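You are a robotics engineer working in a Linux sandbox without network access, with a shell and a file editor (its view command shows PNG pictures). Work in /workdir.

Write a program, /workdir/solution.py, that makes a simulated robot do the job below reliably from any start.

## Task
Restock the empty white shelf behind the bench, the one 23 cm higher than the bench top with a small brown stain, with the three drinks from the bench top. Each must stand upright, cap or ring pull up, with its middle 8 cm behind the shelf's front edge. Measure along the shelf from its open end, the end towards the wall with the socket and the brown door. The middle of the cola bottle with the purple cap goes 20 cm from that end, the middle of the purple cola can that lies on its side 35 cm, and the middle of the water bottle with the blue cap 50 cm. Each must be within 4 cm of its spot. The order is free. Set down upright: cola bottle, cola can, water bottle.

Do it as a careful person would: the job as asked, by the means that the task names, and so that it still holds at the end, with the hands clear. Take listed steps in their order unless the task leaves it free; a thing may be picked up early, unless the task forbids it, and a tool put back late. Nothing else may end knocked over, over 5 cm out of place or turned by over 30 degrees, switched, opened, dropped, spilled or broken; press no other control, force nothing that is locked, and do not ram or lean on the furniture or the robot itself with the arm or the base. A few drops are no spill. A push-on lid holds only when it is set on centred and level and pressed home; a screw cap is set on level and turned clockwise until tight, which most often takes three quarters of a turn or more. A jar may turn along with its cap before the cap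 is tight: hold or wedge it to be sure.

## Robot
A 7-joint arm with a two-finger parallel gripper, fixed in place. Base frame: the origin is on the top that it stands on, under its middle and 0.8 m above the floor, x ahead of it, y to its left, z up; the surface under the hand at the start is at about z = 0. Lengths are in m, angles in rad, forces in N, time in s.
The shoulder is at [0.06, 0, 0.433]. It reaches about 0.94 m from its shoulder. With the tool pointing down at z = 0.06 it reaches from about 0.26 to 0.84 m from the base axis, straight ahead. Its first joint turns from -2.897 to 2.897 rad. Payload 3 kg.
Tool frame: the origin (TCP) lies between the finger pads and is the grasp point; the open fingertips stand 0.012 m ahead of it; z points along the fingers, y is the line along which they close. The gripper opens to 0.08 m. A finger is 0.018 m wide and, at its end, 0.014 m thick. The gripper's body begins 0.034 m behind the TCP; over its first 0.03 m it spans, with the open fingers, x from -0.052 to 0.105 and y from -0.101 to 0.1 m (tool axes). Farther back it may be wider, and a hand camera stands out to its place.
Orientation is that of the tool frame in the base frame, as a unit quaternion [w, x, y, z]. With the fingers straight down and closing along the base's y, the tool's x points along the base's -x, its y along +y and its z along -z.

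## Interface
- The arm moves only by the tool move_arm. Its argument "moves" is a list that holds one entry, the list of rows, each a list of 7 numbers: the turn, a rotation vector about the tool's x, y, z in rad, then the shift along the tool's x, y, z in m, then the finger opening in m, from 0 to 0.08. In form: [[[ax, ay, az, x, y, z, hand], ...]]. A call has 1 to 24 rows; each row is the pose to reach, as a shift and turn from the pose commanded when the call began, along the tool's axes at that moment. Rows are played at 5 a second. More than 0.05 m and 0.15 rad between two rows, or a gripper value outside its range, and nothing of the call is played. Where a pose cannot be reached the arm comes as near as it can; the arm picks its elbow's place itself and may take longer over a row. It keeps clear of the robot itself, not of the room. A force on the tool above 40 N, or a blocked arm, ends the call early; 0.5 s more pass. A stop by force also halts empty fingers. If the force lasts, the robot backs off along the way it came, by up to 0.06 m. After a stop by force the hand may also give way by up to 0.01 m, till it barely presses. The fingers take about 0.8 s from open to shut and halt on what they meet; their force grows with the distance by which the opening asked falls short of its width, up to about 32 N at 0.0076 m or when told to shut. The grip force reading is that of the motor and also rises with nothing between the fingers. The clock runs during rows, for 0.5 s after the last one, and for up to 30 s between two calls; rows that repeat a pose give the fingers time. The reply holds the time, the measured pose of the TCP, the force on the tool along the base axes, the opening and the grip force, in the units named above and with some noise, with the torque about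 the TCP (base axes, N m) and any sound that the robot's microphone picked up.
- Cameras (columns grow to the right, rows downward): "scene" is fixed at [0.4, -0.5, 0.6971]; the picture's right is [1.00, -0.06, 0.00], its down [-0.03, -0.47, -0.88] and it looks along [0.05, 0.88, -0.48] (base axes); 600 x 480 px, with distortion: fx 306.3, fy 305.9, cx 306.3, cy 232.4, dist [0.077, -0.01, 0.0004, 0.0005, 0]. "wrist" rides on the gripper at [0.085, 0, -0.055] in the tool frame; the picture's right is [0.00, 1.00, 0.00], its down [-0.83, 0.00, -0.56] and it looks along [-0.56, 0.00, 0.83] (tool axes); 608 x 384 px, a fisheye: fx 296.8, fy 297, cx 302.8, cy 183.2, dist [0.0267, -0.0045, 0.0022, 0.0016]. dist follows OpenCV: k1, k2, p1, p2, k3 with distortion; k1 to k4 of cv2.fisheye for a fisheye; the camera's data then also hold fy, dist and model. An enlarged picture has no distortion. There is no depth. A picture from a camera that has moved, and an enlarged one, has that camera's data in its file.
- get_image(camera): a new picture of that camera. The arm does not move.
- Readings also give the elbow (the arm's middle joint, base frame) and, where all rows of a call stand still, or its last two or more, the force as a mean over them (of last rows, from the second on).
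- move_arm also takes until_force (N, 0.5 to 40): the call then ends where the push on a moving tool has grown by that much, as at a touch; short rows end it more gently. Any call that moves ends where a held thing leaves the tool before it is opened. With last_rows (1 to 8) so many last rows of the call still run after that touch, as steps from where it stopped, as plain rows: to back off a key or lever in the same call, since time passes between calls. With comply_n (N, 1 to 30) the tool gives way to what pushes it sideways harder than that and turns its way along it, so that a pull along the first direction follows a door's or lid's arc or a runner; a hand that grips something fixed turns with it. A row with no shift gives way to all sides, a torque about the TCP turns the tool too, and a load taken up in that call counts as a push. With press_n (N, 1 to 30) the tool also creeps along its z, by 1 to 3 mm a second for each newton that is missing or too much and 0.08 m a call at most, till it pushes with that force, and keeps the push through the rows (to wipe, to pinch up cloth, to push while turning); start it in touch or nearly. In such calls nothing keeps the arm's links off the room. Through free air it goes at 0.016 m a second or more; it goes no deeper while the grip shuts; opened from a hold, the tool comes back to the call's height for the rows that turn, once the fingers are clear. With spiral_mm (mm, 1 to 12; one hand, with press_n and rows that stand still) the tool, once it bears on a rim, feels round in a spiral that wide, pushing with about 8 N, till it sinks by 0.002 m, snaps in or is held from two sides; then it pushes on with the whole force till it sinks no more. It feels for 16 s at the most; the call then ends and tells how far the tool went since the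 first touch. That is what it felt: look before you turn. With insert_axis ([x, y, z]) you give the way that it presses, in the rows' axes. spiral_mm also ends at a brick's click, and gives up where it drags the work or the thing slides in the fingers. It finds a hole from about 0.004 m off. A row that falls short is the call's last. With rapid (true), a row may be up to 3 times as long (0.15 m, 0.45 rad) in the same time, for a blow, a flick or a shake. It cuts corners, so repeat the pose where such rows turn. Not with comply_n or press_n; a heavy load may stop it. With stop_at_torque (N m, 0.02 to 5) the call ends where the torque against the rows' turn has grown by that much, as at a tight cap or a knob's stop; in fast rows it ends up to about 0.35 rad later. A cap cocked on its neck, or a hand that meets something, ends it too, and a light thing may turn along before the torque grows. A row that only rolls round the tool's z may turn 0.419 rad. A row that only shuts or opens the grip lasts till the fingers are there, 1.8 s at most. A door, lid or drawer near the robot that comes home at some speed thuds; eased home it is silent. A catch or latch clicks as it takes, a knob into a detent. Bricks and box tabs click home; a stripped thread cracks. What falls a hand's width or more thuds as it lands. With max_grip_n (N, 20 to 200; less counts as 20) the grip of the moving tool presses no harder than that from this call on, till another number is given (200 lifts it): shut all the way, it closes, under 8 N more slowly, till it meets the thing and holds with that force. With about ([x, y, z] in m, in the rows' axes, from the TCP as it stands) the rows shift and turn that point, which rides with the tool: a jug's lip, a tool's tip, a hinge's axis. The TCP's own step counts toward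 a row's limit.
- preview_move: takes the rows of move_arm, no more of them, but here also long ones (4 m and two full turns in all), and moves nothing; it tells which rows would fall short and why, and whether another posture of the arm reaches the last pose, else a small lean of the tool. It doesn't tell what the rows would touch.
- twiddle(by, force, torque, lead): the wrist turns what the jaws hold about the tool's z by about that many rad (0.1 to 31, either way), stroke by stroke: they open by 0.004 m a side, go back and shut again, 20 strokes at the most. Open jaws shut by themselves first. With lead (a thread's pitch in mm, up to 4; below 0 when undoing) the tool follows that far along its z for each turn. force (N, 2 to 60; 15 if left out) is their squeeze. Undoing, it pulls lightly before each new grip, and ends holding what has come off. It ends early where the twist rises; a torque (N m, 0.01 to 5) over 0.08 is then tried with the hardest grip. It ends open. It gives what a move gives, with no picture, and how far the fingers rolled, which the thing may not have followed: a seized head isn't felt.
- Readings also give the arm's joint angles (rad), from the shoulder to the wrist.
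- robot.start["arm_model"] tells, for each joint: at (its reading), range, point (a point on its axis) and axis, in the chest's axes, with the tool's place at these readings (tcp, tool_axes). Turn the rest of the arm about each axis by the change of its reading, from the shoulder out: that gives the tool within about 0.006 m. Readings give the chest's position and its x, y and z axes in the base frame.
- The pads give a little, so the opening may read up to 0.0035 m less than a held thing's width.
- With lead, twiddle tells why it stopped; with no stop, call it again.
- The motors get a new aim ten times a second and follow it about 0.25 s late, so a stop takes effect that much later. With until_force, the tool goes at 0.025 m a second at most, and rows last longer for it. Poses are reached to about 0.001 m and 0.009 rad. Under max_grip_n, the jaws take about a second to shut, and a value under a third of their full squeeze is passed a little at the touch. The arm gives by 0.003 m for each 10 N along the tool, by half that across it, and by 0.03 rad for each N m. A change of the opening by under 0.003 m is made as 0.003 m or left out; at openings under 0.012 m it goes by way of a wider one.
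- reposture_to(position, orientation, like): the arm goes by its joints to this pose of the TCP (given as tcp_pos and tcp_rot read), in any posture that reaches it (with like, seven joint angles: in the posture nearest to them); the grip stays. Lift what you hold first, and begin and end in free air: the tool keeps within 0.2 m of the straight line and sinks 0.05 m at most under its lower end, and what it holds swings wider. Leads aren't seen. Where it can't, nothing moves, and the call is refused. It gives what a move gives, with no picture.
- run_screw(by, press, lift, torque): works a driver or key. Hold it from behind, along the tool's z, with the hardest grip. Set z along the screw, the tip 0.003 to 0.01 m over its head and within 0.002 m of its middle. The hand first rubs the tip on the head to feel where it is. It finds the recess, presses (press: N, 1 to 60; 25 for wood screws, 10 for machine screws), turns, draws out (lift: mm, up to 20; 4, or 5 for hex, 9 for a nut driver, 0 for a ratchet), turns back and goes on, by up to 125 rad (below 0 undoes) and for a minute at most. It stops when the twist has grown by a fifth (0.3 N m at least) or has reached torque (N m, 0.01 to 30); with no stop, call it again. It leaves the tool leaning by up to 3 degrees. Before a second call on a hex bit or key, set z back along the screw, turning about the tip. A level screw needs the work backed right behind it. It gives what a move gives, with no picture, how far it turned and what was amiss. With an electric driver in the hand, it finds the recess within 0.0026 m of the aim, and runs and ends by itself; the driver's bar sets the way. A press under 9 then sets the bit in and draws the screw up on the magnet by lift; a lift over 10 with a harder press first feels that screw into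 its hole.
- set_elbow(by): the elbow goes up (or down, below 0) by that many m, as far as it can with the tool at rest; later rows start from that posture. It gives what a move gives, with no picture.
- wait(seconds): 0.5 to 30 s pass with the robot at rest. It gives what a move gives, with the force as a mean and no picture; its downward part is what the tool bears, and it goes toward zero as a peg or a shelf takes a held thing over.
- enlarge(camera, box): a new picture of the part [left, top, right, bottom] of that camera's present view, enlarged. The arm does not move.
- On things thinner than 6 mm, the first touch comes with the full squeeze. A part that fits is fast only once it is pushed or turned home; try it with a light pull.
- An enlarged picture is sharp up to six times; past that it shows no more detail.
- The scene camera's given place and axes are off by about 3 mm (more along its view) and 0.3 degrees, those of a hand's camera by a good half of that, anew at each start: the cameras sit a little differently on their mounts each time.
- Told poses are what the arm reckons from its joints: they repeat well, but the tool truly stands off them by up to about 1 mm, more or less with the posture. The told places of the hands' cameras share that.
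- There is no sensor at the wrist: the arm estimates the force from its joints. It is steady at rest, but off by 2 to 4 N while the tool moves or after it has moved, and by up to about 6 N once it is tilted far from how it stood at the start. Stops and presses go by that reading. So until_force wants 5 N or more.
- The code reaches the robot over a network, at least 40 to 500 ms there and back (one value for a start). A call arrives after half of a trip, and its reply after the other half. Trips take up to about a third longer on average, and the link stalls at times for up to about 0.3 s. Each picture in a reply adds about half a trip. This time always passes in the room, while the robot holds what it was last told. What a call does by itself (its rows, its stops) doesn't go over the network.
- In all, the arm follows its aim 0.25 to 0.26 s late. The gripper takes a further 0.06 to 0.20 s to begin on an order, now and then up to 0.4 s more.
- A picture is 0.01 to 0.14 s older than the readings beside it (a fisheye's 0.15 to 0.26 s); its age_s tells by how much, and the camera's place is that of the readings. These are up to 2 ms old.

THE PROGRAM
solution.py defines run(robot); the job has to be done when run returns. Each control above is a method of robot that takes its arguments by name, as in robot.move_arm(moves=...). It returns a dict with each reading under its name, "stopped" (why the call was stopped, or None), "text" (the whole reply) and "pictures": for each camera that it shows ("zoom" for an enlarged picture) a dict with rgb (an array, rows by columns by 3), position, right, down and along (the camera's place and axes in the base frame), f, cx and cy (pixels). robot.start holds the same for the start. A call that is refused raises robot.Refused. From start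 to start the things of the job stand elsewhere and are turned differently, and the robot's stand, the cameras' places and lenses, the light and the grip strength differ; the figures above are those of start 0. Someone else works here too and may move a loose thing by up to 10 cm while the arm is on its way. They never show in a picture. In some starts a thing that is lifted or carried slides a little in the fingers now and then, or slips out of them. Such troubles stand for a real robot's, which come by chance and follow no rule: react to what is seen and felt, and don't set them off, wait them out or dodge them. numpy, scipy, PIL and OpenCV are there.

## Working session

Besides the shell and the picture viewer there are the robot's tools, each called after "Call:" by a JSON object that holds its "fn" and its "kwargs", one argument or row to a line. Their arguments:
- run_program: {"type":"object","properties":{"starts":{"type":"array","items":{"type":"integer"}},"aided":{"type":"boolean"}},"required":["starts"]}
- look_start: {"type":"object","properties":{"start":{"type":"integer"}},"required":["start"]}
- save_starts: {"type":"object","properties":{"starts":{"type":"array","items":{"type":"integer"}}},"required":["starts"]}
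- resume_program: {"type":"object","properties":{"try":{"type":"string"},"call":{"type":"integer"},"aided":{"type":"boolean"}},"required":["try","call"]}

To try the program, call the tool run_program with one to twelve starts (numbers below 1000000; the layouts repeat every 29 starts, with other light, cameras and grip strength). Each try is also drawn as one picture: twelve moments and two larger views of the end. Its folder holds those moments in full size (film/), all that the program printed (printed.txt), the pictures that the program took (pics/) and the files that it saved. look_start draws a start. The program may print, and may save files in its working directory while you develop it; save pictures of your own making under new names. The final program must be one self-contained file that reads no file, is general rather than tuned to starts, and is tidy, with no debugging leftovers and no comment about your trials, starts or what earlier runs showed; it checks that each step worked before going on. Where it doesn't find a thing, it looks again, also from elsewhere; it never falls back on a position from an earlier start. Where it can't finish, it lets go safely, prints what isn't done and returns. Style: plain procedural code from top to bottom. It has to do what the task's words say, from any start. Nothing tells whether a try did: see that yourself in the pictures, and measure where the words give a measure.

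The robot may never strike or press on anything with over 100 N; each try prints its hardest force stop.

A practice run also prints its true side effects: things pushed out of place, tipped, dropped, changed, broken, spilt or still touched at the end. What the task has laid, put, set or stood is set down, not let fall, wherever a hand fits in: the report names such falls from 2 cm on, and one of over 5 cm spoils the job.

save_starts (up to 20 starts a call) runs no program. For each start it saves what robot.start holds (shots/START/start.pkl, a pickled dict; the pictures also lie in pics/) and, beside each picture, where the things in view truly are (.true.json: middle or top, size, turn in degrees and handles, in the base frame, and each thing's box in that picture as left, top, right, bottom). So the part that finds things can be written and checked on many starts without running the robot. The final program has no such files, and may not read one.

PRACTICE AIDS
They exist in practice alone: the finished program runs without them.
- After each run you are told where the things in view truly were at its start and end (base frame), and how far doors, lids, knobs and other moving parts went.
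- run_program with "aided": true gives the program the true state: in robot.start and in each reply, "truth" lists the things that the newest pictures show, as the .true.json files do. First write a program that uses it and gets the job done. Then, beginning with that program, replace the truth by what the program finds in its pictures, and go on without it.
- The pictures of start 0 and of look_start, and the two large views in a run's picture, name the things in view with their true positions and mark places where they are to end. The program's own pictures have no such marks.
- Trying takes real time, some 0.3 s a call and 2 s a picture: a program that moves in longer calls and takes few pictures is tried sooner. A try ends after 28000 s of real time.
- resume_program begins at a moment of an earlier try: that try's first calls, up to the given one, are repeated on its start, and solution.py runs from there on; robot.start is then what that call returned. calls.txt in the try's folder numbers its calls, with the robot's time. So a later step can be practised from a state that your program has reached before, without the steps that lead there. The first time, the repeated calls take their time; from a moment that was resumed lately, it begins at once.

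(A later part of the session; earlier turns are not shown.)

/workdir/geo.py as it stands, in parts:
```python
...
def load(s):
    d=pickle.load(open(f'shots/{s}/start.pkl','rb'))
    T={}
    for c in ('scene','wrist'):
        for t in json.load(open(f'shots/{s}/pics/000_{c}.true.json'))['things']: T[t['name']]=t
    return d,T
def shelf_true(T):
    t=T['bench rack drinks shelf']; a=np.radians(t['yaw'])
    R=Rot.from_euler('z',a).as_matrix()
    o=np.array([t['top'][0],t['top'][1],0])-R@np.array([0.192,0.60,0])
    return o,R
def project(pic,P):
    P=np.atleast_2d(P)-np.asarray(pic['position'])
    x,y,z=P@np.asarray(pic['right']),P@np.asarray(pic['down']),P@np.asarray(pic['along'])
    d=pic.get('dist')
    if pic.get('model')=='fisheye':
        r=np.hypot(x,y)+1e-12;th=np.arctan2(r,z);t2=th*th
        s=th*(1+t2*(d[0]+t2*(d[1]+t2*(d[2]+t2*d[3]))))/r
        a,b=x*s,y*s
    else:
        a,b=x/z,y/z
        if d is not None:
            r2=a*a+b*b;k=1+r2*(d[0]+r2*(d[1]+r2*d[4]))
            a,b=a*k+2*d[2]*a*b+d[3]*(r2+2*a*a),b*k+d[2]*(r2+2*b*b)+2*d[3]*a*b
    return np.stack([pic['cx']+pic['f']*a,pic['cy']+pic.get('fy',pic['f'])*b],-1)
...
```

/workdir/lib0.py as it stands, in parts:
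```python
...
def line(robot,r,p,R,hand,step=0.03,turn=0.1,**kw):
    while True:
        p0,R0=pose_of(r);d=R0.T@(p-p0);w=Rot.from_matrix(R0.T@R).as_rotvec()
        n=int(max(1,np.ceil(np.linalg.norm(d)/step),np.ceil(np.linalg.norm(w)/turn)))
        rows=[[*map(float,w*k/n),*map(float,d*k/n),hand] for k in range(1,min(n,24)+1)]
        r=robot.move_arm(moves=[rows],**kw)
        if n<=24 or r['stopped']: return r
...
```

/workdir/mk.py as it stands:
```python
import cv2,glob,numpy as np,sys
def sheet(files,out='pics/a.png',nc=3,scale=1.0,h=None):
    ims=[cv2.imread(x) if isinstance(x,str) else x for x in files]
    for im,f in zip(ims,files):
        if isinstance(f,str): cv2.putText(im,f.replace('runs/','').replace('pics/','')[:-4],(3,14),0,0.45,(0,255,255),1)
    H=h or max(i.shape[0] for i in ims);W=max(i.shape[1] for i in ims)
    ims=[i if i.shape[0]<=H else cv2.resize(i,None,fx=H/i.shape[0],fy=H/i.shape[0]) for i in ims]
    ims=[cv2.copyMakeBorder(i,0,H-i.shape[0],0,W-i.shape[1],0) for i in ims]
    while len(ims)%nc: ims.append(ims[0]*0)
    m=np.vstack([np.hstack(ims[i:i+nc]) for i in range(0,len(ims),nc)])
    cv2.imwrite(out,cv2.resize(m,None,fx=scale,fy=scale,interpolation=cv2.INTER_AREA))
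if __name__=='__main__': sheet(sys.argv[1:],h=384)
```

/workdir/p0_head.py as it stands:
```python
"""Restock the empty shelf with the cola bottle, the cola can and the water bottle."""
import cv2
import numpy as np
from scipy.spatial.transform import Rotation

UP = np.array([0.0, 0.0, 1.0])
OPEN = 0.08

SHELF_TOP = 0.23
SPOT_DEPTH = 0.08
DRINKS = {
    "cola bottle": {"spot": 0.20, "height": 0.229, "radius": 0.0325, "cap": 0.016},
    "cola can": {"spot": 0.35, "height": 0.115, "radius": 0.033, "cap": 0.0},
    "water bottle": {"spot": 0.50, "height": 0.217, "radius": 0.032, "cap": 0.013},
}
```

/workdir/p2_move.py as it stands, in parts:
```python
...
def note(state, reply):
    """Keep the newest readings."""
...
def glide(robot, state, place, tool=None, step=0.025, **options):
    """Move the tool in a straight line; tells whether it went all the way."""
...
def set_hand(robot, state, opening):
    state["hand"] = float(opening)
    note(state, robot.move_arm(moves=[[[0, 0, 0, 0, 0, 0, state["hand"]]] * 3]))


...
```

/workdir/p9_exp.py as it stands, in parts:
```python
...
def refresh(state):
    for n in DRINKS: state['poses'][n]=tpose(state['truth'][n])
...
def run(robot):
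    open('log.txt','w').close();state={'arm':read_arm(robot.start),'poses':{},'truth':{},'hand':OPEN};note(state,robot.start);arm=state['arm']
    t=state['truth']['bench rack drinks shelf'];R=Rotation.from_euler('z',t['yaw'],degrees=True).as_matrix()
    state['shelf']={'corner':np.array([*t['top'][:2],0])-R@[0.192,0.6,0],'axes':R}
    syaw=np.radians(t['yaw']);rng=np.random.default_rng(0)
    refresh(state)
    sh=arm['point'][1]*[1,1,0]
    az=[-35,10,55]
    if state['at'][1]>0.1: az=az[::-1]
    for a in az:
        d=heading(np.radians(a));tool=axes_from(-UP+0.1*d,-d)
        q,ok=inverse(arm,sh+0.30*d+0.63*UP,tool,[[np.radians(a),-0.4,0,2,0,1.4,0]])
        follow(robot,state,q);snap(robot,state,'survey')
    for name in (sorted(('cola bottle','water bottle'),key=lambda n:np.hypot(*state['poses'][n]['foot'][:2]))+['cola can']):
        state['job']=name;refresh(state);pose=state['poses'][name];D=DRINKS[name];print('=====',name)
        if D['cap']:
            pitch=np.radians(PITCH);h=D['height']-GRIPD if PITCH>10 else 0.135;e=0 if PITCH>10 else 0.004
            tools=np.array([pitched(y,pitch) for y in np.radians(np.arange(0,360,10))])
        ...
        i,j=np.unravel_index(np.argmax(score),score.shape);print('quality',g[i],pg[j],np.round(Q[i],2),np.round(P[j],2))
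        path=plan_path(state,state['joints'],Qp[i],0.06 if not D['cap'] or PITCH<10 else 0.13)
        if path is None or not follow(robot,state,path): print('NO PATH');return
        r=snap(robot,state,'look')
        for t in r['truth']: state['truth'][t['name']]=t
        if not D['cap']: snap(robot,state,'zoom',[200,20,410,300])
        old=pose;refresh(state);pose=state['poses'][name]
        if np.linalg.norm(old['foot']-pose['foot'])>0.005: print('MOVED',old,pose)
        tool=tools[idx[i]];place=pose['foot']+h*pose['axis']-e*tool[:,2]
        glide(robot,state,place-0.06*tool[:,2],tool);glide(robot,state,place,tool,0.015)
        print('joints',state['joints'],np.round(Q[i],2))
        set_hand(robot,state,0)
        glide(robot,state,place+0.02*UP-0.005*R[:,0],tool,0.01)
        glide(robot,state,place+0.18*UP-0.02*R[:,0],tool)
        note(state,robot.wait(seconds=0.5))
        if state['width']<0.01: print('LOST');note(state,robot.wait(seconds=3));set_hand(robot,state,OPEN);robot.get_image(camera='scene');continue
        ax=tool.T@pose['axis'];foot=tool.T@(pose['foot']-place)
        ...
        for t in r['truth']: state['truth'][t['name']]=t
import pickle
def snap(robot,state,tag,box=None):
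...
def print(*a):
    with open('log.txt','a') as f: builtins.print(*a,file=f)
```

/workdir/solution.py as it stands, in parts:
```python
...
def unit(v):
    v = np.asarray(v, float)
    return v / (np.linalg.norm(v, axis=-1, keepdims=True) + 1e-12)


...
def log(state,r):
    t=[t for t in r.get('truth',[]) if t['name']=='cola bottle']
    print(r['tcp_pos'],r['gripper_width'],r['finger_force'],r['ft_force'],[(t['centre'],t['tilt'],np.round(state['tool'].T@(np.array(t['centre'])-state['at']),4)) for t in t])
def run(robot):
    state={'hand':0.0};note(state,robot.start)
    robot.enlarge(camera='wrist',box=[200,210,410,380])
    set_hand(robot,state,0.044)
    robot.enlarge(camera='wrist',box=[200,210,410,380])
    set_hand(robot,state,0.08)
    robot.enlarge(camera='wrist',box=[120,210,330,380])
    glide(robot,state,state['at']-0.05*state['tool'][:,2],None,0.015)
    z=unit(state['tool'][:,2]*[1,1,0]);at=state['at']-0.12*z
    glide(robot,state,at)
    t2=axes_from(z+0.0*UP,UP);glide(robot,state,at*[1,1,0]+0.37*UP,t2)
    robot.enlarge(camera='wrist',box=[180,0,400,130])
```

Call:
{"fn": "resume_program", "kwargs": {
  "try": "runs/007_start34",
  "call": 25,
  "aided": true
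}}

```text
start 34: the program ran to its end; ended at 47 s after 9 calls; force stops 0; side effects: none; picture: runs/008_start34/film.png
truly, at the start (base frame, m): cola bottle middle [0.358, 0.188, 0.113], turned -89.0 degrees; bench rack drinks shelf top [0.878, -0.27, 0.23], turned -45.0 degrees; cola can middle [0.716, 0.214, 0.033], turned -45.0 degrees; water bottle middle [0.728, 0.032, 0.107], turned -44.0 degrees; bottle cap middle [0.358, 0.188, 0.221], turned -89.0 degrees
truly, at the end (base frame, m): cola bottle middle [0.538, -0.456, 0.343], turned -72.0 degrees; bench rack drinks shelf top [0.878, -0.27, 0.23], turned -45.0 degrees; cola can middle [0.716, 0.214, 0.033], turned -45.0 degrees; water bottle middle [0.728, 0.032, 0.107], turned -44.0 degrees; bottle cap middle [0.538, -0.456, 0.451], turned -72.0 degrees; spray bottle trigger middle [0.305, -0.451, 0.225], turned to -0.0 degrees (shut 0.0, open 20.0)
truly, parts that move: left bench drawer slides from 0 (shut) to 380 (open) mm: 0 at the start, 0 to 0 on the way, 0 at the end; spray bottle trigger turns from 0 (shut) to 20 (open) degrees: -0 at the start, -0 to -0 on the way, -0 at the end
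[0.4124, -0.3506, 0.4748] 0.0798 0.2 [2.2, 0.1, -3.5] [([0.538, -0.456, 0.343], 0, array([ 0.0024, -0.0285,  0.2084]))]
[0.4128, -0.3509, 0.4748] 0.0437 0.0 [1.9, 0.2, -3.5] [([0.538, -0.456, 0.343], 0, array([ 0.0025, -0.0282,  0.2081]))]
[0.413, -0.3512, 0.4757] 0.0798 0.1 [0.9, 0.5, -2.6] [([0.538, -0.456, 0.343], 0, array([ 0.0016, -0.0282,  0.2084]))]
[0.3883, -0.3212, 0.507] 0.0798 0.0 [0.9, 1.6, -0.3] [([0.538, -0.456, 0.343], 0, array([ 0.0026, -0.0278,  0.2583]))]
[0.3109, -0.2296, 0.5074] 0.0798 0.1 [2.3, 1.8, -2.7] [([0.538, -0.456, 0.343], 0, array([ 0.0787, -0.0289,  0.3505]))]
[0.311, -0.2303, 0.4976] 0.0798 0.0 [0.5, 1.6, 0.7] [([0.538, -0.456, 0.343], 0, array([ 0.0705, -0.0287,  0.3473]))]
```

```bash
cd /workdir; python3 - <<'E'
s=open('solution.py').read()
i=s.index("    z=unit(state['tool'][:,2]*[1,1,0]);at")
s=s[:i]+"    robot.enlarge(camera='wrist',box=[150,120,330,280])\n"
open('solution.py','w').write(s)
E
```

```text
(no output)
```

Call:
{"fn": "resume_program", "kwargs": {
  "try": "runs/007_start34",
  "call": 20,
  "aided": true
}}

```text
start 34: the program ran to its end; ended at 37 s after 7 calls; force stops 0; side effects: none; picture: runs/009_start34/film.png
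truly, at the start (base frame, m): cola bottle middle [0.358, 0.188, 0.113], turned -89.0 degrees; bench rack drinks shelf top [0.878, -0.27, 0.23], turned -45.0 degrees; cola can middle [0.716, 0.214, 0.033], turned -45.0 degrees; water bottle middle [0.728, 0.032, 0.107], turned -44.0 degrees; bottle cap middle [0.358, 0.188, 0.221], turned -89.0 degrees
truly, at the end (base frame, m): cola bottle middle [0.524, -0.469, 0.343], turned -71.0 degrees; bench rack drinks shelf top [0.878, -0.27, 0.23], turned -45.0 degrees; cola can middle [0.716, 0.214, 0.033], turned -45.0 degrees; water bottle middle [0.728, 0.032, 0.107], turned -44.0 degrees; bottle cap middle [0.524, -0.469, 0.451], turned -71.0 degrees; spray bottle trigger middle [0.305, -0.451, 0.225], turned to -0.0 degrees (shut 0.0, open 20.0); spray bottle middle [0.279, -0.477, 0.135], turned -135.0 degrees
truly, parts that move: left bench drawer slides from 0 (shut) to 380 (open) mm: 0 at the start, 0 to 0 on the way, 0 at the end; spray bottle trigger turns from 0 (shut) to 20 (open) degrees: -0 at the start, -0 to -0 on the way, -0 at the end
[0.5161, -0.4738, 0.4458] 0.0302 27.7 [1.5, 2.6, -0.1] [([0.517, -0.475, 0.343], 0, array([-0.0778,  0.0002,  0.0672]))]
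[0.5161, -0.4738, 0.4457] 0.0443 0.1 [2.0, 2.6, -0.2] [([0.523, -0.47, 0.343], 1, array([-0.0777, -0.0076,  0.0672]))]
[0.5161, -0.4738, 0.4457] 0.08 0.0 [1.9, 2.6, -0.2] [([0.524, -0.469, 0.343], 0, array([-0.0778, -0.009 ,  0.0671]))]
[0.4921, -0.444, 0.4779] 0.08 0.0 [2.1, 1.5, -2.3] [([0.524, -0.469, 0.343], 0, array([-0.0779, -0.0084,  0.1171]))]
```

```bash
cd /workdir; python3 -c "
from mk import *
sheet(sorted(glob.glob('runs/009_start34/pics/*zoom.png'))[-4:],nc=2,h=490)"
```

```text
(no output)
```

View /workdir/pics/a.png

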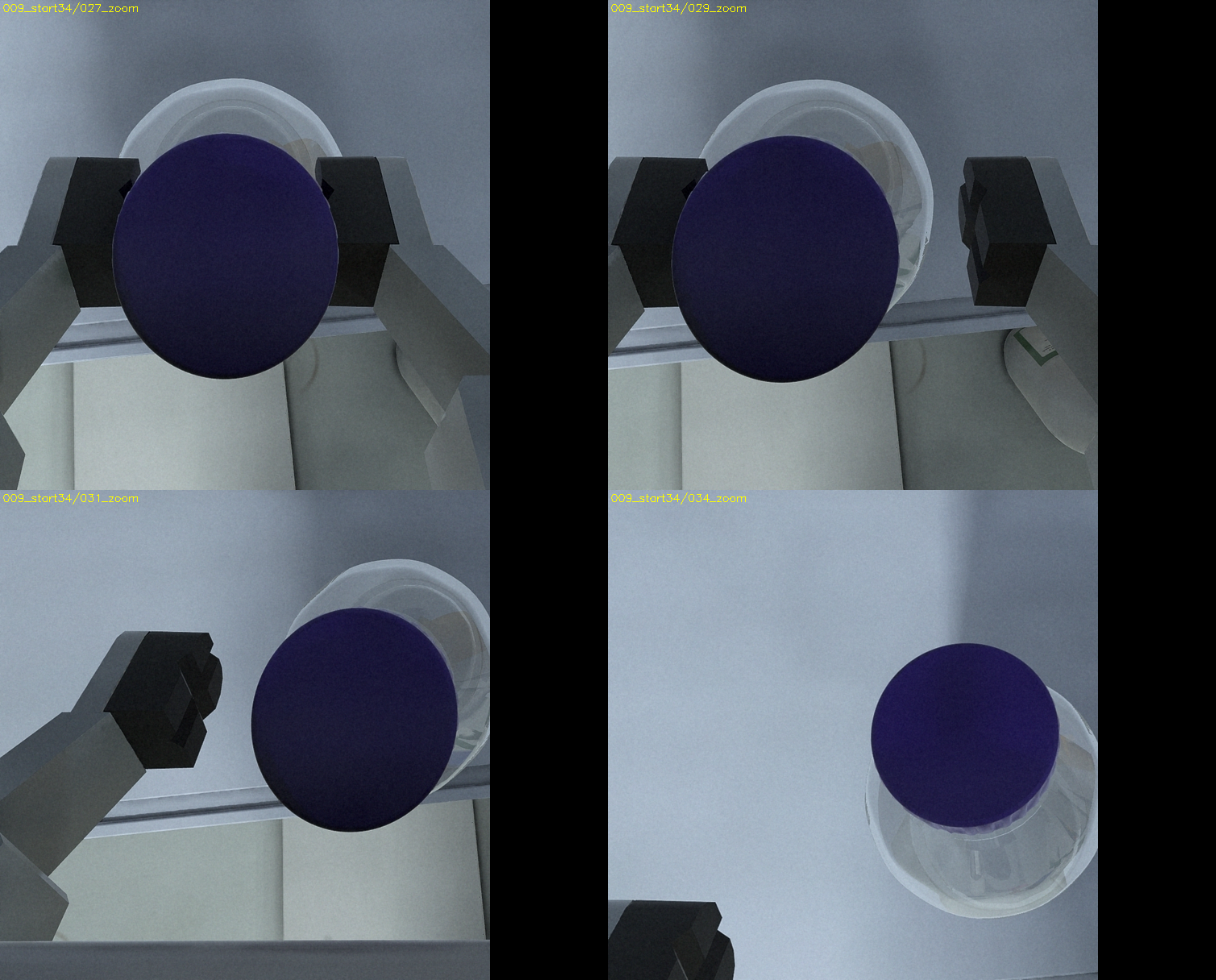

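```bash
cd /workdir; python3 - <<'E'
s=open('p9_exp.py').read()
i=s.index("        tool=tools[idx[i]];place=pose['foot']")
j=s.index("import pickle")
s=s[:i]+"""        if not D['cap']: return
        tool=tools[idx[i]];home=pose['foot'].copy();rg=np.random.default_rng(int(time.time()*1000)%99999)
        for k in range(40):
            gd=[0.003,0.006,0.009,0.012,0.015][k%5]+rg.uniform(-0.0015,0.0015);var=(k//5)%2
            refresh(state);pose=state['poses'][name]
            if pose['axis'][2]<0.95: print('FELL');break
            place=pose['foot']+(D['height']-gd)*UP+rg.uniform(-0.002,0.002)*unit(tool[:,2]*[1,1,0])
            glide(robot,state,place,tool,0.02);set_hand(robot,state,0);w=state['width']
            def rel(): return state['tool'].T@(np.array(state['truth'][name]['centre'])-state['at'])
            r0=rel();tgt=home+(D['height']-gd)*UP
            glide(robot,state,tgt+0.07*UP,tool);glide(robot,state,tgt+0.012*UP,tool);r1=rel()
            glide(robot,state,tgt-0.006*UP,tool,0.002,until_force=6)
            c0=np.array(state['truth'][name]['centre'])
            if var: glide(robot,state,state['at']+0.001*UP,tool)
            set_hand(robot,state,OPEN);tl=state['truth'][name]['tilt']
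            note(state,robot.wait(seconds=1.0))
            print('RES',name[:4],round(gd,4),var,w,round(np.linalg.norm(r1-r0),4),round(np.linalg.norm(np.array(state['truth'][name]['centre'])-c0),4),tl)
        glide(robot,state,state['at']-0.06*tool[:,2],tool);glide(robot,state,state['at']+0.08*UP,tool)
import time
"""+s[j:]
s=s.replace("    for a in az:","    for a in az[:0]:")
open('p9_rel.py','w').write(s)
E
cat p0_head.py p1_arm.py p2_move.py p9_rel.py > solution.py; python3 -c "import solution"
```

```text
(no output)
```

Call:
{"fn": "run_program", "kwargs": {
  "starts": [5,8,9,20],
  "aided": true
}}

```text
start 5: the program ran to its end; ended at 1077 s after 614 calls; force stops 0; side effects: none; picture: runs/010_start5/film.png
truly, at the start (base frame, m): cola bottle middle [0.358, 0.188, 0.113], turned -89.0 degrees; bench rack drinks shelf top [0.878, -0.27, 0.23], turned -45.0 degrees; cola can middle [0.716, 0.214, 0.033], turned -45.0 degrees; water bottle middle [0.728, 0.032, 0.107], turned -44.0 degrees; spray bottle trigger middle [0.305, -0.451, 0.225], turned to -0.0 degrees (shut 0.0, open 20.0)
truly, at the end (base frame, m): cola bottle middle [0.358, 0.188, 0.113], turned -95.0 degrees; bench rack drinks shelf top [0.878, -0.27, 0.23], turned -45.0 degrees; cola can middle [0.716, 0.214, 0.033], turned -45.0 degrees; water bottle middle [0.728, 0.032, 0.107], turned -43.0 degrees; ring pull middle [0.756, 0.254, 0.034], turned to -0.0 degrees (shut 0.0, open 100.0); lid middle [0.728, 0.032, 0.21], turned -43.0 degrees; bottle cap middle [0.358, 0.188, 0.221], turned -95.0 degrees
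truly, parts that move: spray bottle trigger turns from 0 (shut) to 20 (open) degrees: -0 at the start, -0 to -0 on the way, -0 at the end; ring pull turns from 0 (shut) to 100 (open) degrees: -0 at the start, -0 to -0 on the way, -0 at the end

start 8: the program ran to its end; ended at 922 s after 615 calls; force stops 0; side effects: none; picture: runs/010_start8/film.png
truly, at the start (base frame, m): cola bottle middle [0.39, -0.069, 0.113], turned -70.0 degrees; bench rack drinks shelf top [0.808, -0.341, 0.23], turned -45.0 degrees; cola can middle [0.645, 0.143, 0.033], turned -45.0 degrees; water bottle middle [0.742, 0.11, 0.107], turned -28.0 degrees; bottle cap middle [0.39, -0.069, 0.221], turned -70.0 degrees
truly, at the end (base frame, m): cola bottle middle [0.389, -0.067, 0.113], turned -69.0 degrees; bench rack drinks shelf top [0.808, -0.341, 0.23], turned -45.0 degrees; cola can middle [0.646, 0.143, 0.033], turned -45.0 degrees; water bottle middle [0.744, 0.11, 0.107], turned -28.0 degrees; ring pull middle [0.686, 0.183, 0.033], turned to -0.0 degrees (shut 0.0, open 100.0)
truly, parts that move: kitchen scale tare button slides from 0 (shut) to 2 (open) mm: -0 at the start, -0 to -0 on the way, -0 at the end; ring pull turns from 0 (shut) to 100 (open) degrees: -0 at the start, -0 to -0 on the way, -0 at the end

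start 9: the program ran to its end; ended at 982 s after 614 calls; force stops 0; side effects: none; picture: runs/010_start9/film.png
truly, at the start (base frame, m): cola bottle middle [0.415, 0.259, 0.113], turned 102.0 degrees; bench rack drinks shelf top [0.812, 0.43, 0.23], turned 0.0 degrees; cola can middle [0.355, 0.657, 0.033], turned 0.0 degrees; water bottle middle [0.443, 0.534, 0.107], turned -79.0 degrees; bottle cap middle [0.415, 0.259, 0.221], turned 102.0 degrees; lid middle [0.443, 0.534, 0.21], turned -79.0 degrees; spray bottle trigger middle [0.535, -0.103, 0.225], turned to -0.0 degrees (shut 0.0, open 20.0)
truly, at the end (base frame, m): cola bottle middle [0.415, 0.26, 0.113], turned 103.0 degrees; bench rack drinks shelf top [0.812, 0.43, 0.23], turned 0.0 degrees; cola can middle [0.355, 0.657, 0.033], turned 0.0 degrees; water bottle middle [0.444, 0.534, 0.107], turned -75.0 degrees; ring pull middle [0.355, 0.714, 0.034], turned to -0.0 degrees (shut 0.0, open 100.0); lid middle [0.444, 0.534, 0.21], turned -75.0 degrees; bottle cap middle [0.415, 0.26, 0.221], turned 103.0 degrees
truly, parts that move: spray bottle trigger turns from 0 (shut) to 20 (open) degrees: -0 at the start, -0 to -0 on the way, -0 at the end; kitchen scale tare button slides from 0 (shut) to 2 (open) mm: -0 at the start, -0 to -0 on the way, -0 at the end; ink pad lid turns from 0 (shut) to 180 (open) degrees: 180 at the start, 180 to 180 on the way, 180 at the end; ring pull turns from 0 (shut) to 100 (open) degrees: -0 at the start, -0 to -0 on the way, -0 at the end

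start 20: the program ran to its end; ended at 886 s after 615 calls; force stops 0; side effects: none; picture: runs/010_start20/film.png
truly, at the start (base frame, m): cola bottle middle [0.292, 0.158, 0.113], turned -177.0 degrees; bench rack drinks shelf top [0.812, 0.33, 0.23], turned 0.0 degrees; cola can middle [0.355, 0.557, 0.033], turned 0.0 degrees; water bottle middle [0.291, 0.436, 0.107], turned -67.0 degrees; bottle cap middle [0.292, 0.158, 0.221], turned -177.0 degrees; lid middle [0.291, 0.436, 0.21], turned -67.0 degrees
truly, at the end (base frame, m): cola bottle middle [0.293, 0.159, 0.113], turned -177.0 degrees; bench rack drinks shelf top [0.812, 0.33, 0.23], turned 0.0 degrees; cola can middle [0.355, 0.557, 0.033], turned 0.0 degrees; water bottle middle [0.295, 0.423, 0.107], turned -67.0 degrees; ring pull middle [0.355, 0.614, 0.034], turned to -0.0 degrees (shut 0.0, open 100.0); lid middle [0.295, 0.423, 0.21], turned -67.0 degrees; bottle cap middle [0.293, 0.159, 0.221], turned -177.0 degrees
truly, parts that move: kitchen scale tare button slides from 0 (shut) to 2 (open) mm: -0 at the start, -0 to -0 on the way, -0 at the end; ink pad lid turns from 0 (shut) to 180 (open) degrees: 180 at the start, 180 to 180 on the way, 180 at the end; spray bottle trigger turns from 0 (shut) to 20 (open) degrees: -0 at the start, -0 to -0 on the way, -0 at the end; ring pull turns from 0 (shut) to 100 (open) degrees: -0 at the start, -0 to -0 on the way, -0 at the end
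```

```bash
cd /workdir; cat > t4.py <<'E'
import glob,sys,numpy as np
R=[]
for f in glob.glob(f'runs/{sys.argv[1]}_start*/log.txt'):
    for l in open(f):
        if l.startswith('RES'): R.append(l.split()[1:])
        if l.startswith(('FELL','MOVED')): print(f,l[:200],R[-1:])
for n in('cola','wate'):
  for g in(0.003,0.006,0.009,0.012,0.015):
    for v in(0,1):
      a=np.array([[float(x) for x in r[1:]] for r in R if r[0]==n and abs(float(r[1])-g)<=0.0015 and int(r[2])==v])
      if len(a): print(n,g,v,len(a),'w',a[:,2].min(),a[:,2].max(),'slide',np.sort(a[:,3])[-3:],'drift',np.sort(a[:,4])[-4:],'tilt',a[:,5].max())
E
python3 t4.py 010
```

```text
cola 0.003 0 16 w 0.0302 0.0304 slide [0.0011 0.0012 0.0012] drift [0.0014 0.0014 0.0014 0.0014] tilt 0.0
cola 0.003 1 16 w 0.0302 0.0308 slide [0.0009 0.001  0.0011] drift [0.0022 0.0022 0.0028 0.0132] tilt 0.0
cola 0.006 0 17 w 0.0302 0.0311 slide [0.0008 0.0008 0.0011] drift [0.0014 0.0014 0.0014 0.0022] tilt 0.0
cola 0.006 1 16 w 0.0302 0.031 slide [0.0008 0.001  0.0011] drift [0.0014 0.002  0.0022 0.0022] tilt 0.0
cola 0.009 0 16 w 0.0304 0.0311 slide [0.0009 0.001  0.0011] drift [0.0014 0.0014 0.0014 0.0014] tilt 0.0
cola 0.009 1 16 w 0.0304 0.0311 slide [0.0008 0.001  0.0013] drift [0.0022 0.0022 0.0022 0.0032] tilt 0.0
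cola 0.012 0 17 w 0.0302 0.0311 slide [0.0008 0.0009 0.001 ] drift [0.0014 0.002  0.002  0.0022] tilt 0.0
cola 0.012 1 16 w 0.03 0.0311 slide [0.0008 0.0009 0.001 ] drift [0.0028 0.0028 0.0103 0.0162] tilt 0.0
cola 0.015 0 16 w 0.0301 0.0311 slide [0.001  0.001  0.0011] drift [0.001  0.0014 0.0014 0.0014] tilt 1.0
cola 0.015 1 16 w 0.0301 0.0311 slide [0.0009 0.0009 0.001 ] drift [0.0022 0.0028 0.003  0.0041] tilt 1.0
wate 0.003 0 18 w 0.0304 0.0311 slide [0.0013 0.0013 0.0013] drift [0.0014 0.0014 0.0014 0.0032] tilt 1.0
wate 0.003 1 16 w 0.0307 0.031 slide [0.0011 0.0012 0.0014] drift [0.002  0.002  0.002  0.0022] tilt 0.0
wate 0.006 0 14 w 0.0307 0.0311 slide [0.0009 0.0009 0.0011] drift [0.0014 0.002  0.002  0.009 ] tilt 1.0
wate 0.006 1 16 w 0.0304 0.0312 slide [0.0009 0.0009 0.001 ] drift [0.0022 0.0032 0.0061 0.0143] tilt 1.0
wate 0.009 0 17 w 0.0307 0.0313 slide [0.001  0.001  0.0014] drift [0.002  0.0022 0.0022 0.0022] tilt 1.0
wate 0.009 1 16 w 0.0308 0.0315 slide [0.0012 0.0012 0.0013] drift [0.0014 0.0014 0.002  0.002 ] tilt 0.0
wate 0.012 0 16 w 0.0308 0.0315 slide [0.0011 0.0012 0.0013] drift [0.0014 0.0014 0.0014 0.0014] tilt 0.0
wate 0.012 1 16 w 0.0308 0.0315 slide [0.001  0.001  0.0012] drift [0.0022 0.0028 0.003  0.0036] tilt 0.0
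wate 0.015 0 15 w 0.0306 0.0315 slide [0.0011 0.0011 0.0011] drift [0.0014 0.0014 0.0014 0.0243] tilt 0.0
wate 0.015 1 16 w 0.0304 0.0313 slide [0.0013 0.0013 0.0013] drift [0.0014 0.0022 0.0032 0.0133] tilt 0.0
```

```bash
cd /workdir; python3 -c "
from mk import *
import pickle
ims=[]
for s in (13,24,34):
    for f in sorted(glob.glob(f'runs/007_start{s}/s0*survey.pkl')): ims.append(pickle.load(open(f,'rb'))['pic']['rgb'][...,::-1].copy())
sheet(ims)"
```

```text
(no output)
```

View /workdir/pics/a.png

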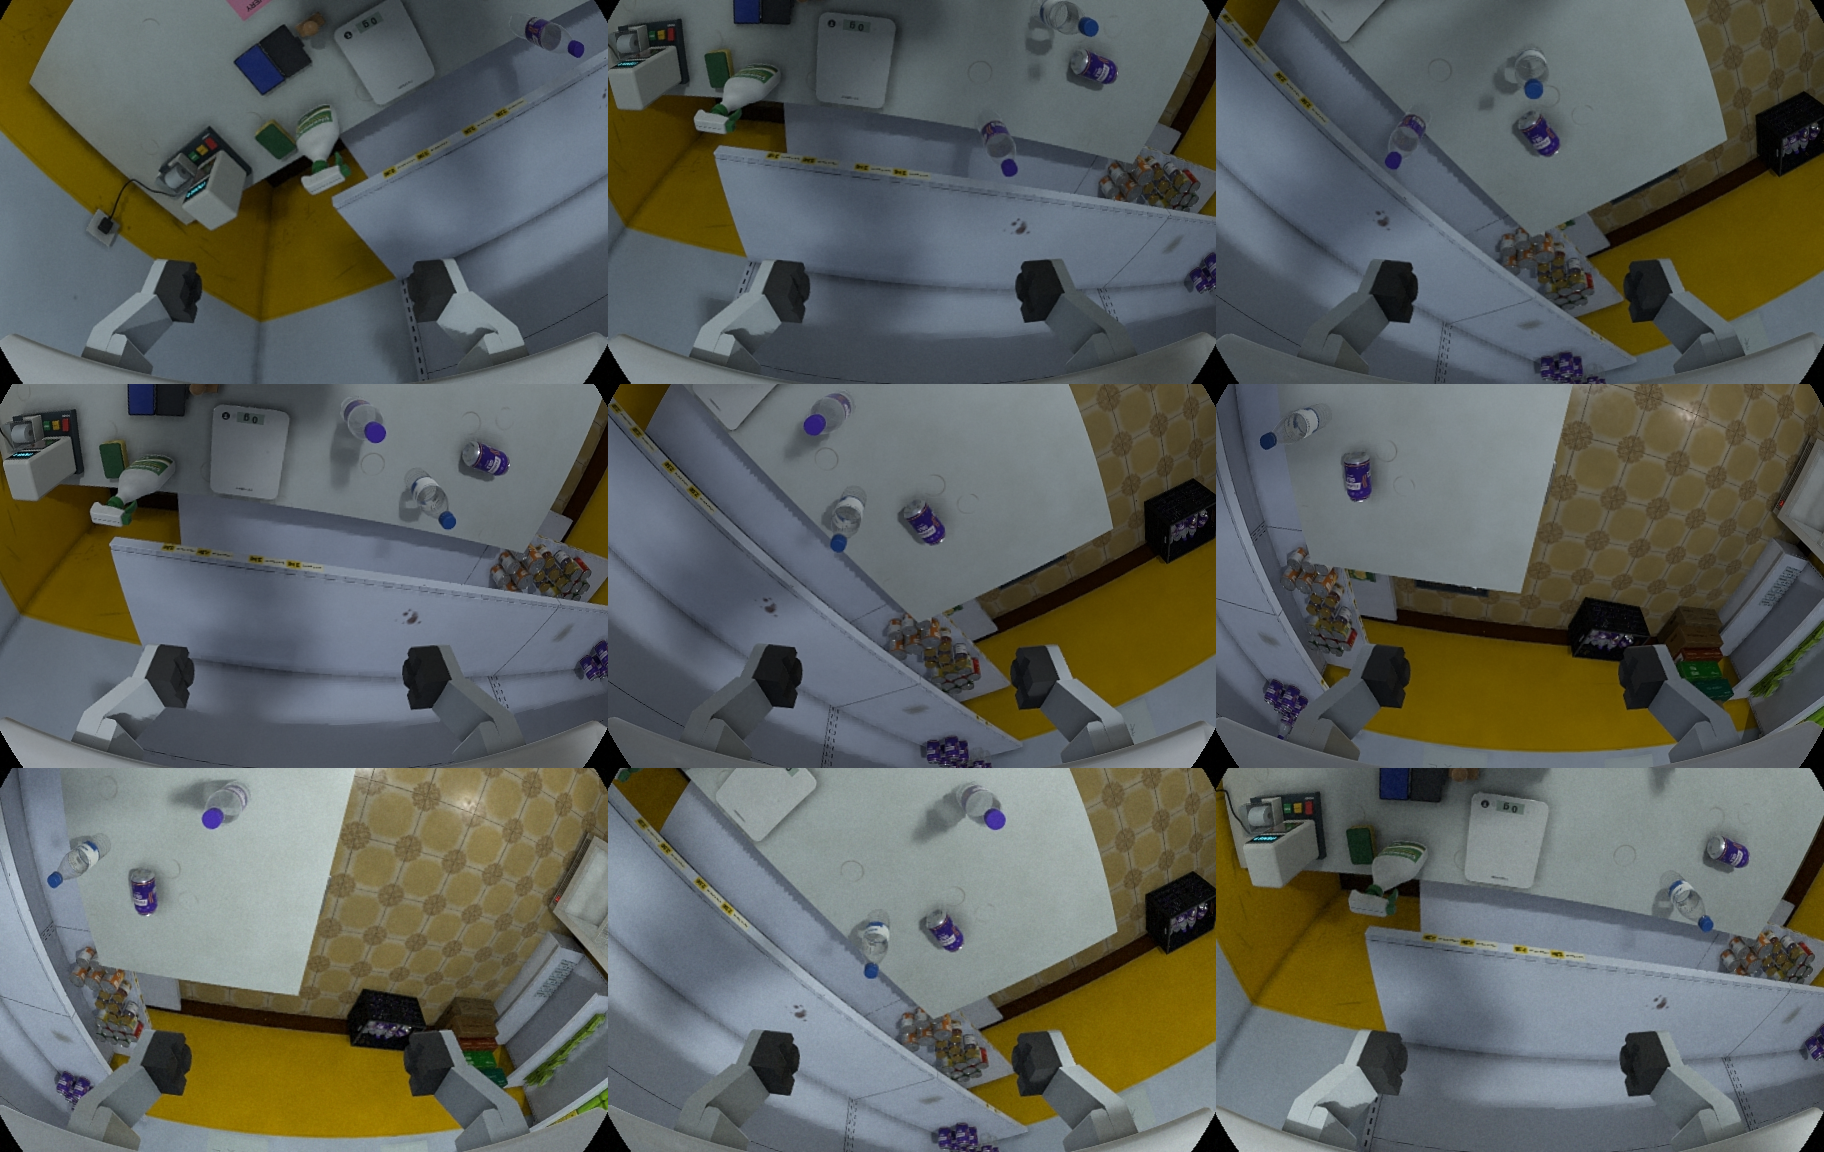

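```bash
cd /workdir; cat > t5.py <<'E'
import glob,pickle
from geo import *
from mk import sheet
UP=np.array([0,0,1.])
def tp(t):
    ax=Rot.from_euler('ZX',[t['yaw'],-t['tilt']],degrees=True).apply(UP);return np.array(t['centre'])-ax*t['size'][2]/2,ax
def unwrap(pic,t,r,H):
    f,ax=tp(t);d=pic['position']-f;d-=ax*(d@ax);d/=np.linalg.norm(d);e=np.cross(ax,d)
    z=np.arange(H,-0.003,-0.00033)[:,None,None];a=np.linspace(-1.2,1.2,200)[None,:,None]
    P=f+z*ax+r*(np.cos(a)*d+np.sin(a)*e);uv=project(pic,P.reshape(-1,3)).reshape(P.shape[:2]+(2,)).astype(np.float32)
    im=cv2.remap(pic['rgb'],uv[...,0],uv[...,1],1)[...,::-1].copy()
    for k in np.arange(0,H,0.01):
        y=int((H-k)/0.00033);cv2.line(im,(0,y),(12,y),(0,255,255));cv2.putText(im,str(int(round(k*1000))),(14,y+4),0,0.35,(0,255,255))
    return im
ims=[]
for s in(13,16):
    z=pickle.load(open(glob.glob(f'runs/007_start{s}/s*zoom.pkl')[0],'rb'));T={t['name']:t for t in z['truth']}
    ims.append(unwrap(z['pic'],T['cola can'],0.033,0.233))
    z=pickle.load(open(sorted(glob.glob(f'runs/007_start{s}/s*look.pkl'))[-1],'rb'));T={t['name']:t for t in z['truth']}
    for n in('cola can','cola bottle','water bottle'): ims.append(unwrap(z['pic'],T[n],0.0325,0.233))
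sheet(ims,nc=8)
for s in (13,14,16,17,19,20,22,24,25,27,33,34):
    out=[]
    for f in sorted(glob.glob(f'runs/007_start{s}/s*survey.pkl'))[1:2]:
        z=pickle.load(open(f,'rb'));T={t['name']:t for t in z['truth']};pic=z['pic'];im=cv2.GaussianBlur(pic['rgb'].astype(np.float32),(0,0),1.2)
        o,R=shelf_true(T);pts={'cap':T['cola bottle']['centre']+0.11*UP,'lid':T['water bottle']['centre']+0.105*UP,'can':tp(T['cola can'])[0]+tp(T['cola can'])[1]*0.028+0.03*UP,'bench':o+R@[-0.1,0.4,0],'shelf':o+R@[0.1,0.6,0.23],'wall':o+R@[0.1,-0.05,0.23]}
        for k,p in pts.items():
            u,v=project(pic,p)[0].round().astype(int)
            if 0<=u<608 and 0<=v<384: out.append(f'{k}{im[v,u].round().astype(int).tolist()}')
        g=im.reshape(-1,3);m=(g.min(1)>0.7*g.max(1))&(g.min(1)>40);out.append(f'grey{np.median(g[m],0).round().tolist()}')
    print(s,*out)
E
python3 t5.py
```

```text
13 cap[32, 24, 84] lid[19, 45, 91] can[23, 17, 55] bench[93, 105, 108] shelf[104, 117, 133] wall[87, 69, 0] grey[83.0, 93.0, 100.0]
14 cap[38, 28, 103] lid[19, 44, 93] can[24, 17, 67] bench[105, 117, 124] shelf[108, 120, 144] wall[91, 73, 0] grey[92.0, 103.0, 114.0]
16 cap[48, 34, 125] lid[23, 46, 94] can[34, 25, 73] bench[104, 114, 121] shelf[123, 136, 159] wall[101, 80, 0] grey[102.0, 112.0, 124.0]
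17 cap[31, 22, 86] lid[15, 36, 76] can[31, 23, 55] bench[80, 91, 97] shelf[98, 110, 130] wall[78, 61, 1] grey[79.0, 89.0, 99.0]
19 cap[51, 35, 118] lid[24, 46, 87] can[28, 20, 66] bench[83, 89, 88] shelf[122, 131, 143] wall[106, 81, 0] grey[102.0, 108.0, 111.0]
20 cap[38, 32, 103] lid[21, 52, 110] can[27, 23, 76] bench[92, 108, 116] shelf[115, 135, 160] wall[89, 73, 1] grey[92.0, 107.0, 121.0]
22 cap[44, 31, 120] lid[18, 43, 90] can[26, 21, 72] bench[112, 125, 133] shelf[109, 123, 146] wall[98, 78, 1] grey[96.0, 107.0, 119.0]
24 cap[46, 32, 117] lid[21, 45, 92] can[25, 17, 66] bench[110, 119, 124] shelf[73, 80, 95] grey[99.0, 107.0, 118.0]
25 cap[41, 29, 113] lid[21, 48, 101] can[20, 16, 57] bench[92, 102, 111] shelf[105, 117, 140] wall[89, 71, 0] grey[87.0, 97.0, 110.0]
27 cap[44, 32, 122] lid[21, 44, 91] can[32, 23, 66] bench[110, 124, 130] shelf[114, 129, 152] wall[100, 79, 1] grey[96.0, 108.0, 120.0]
33 cap[45, 34, 127] lid[19, 45, 94] can[24, 17, 69] bench[111, 129, 136] shelf[74, 86, 106] grey[97.0, 112.0, 127.0]
34 cap[69, 52, 157] lid[30, 60, 115] can[36, 26, 84] bench[141, 154, 153] shelf[143, 157, 172] grey[129.0, 140.0, 148.0]
```

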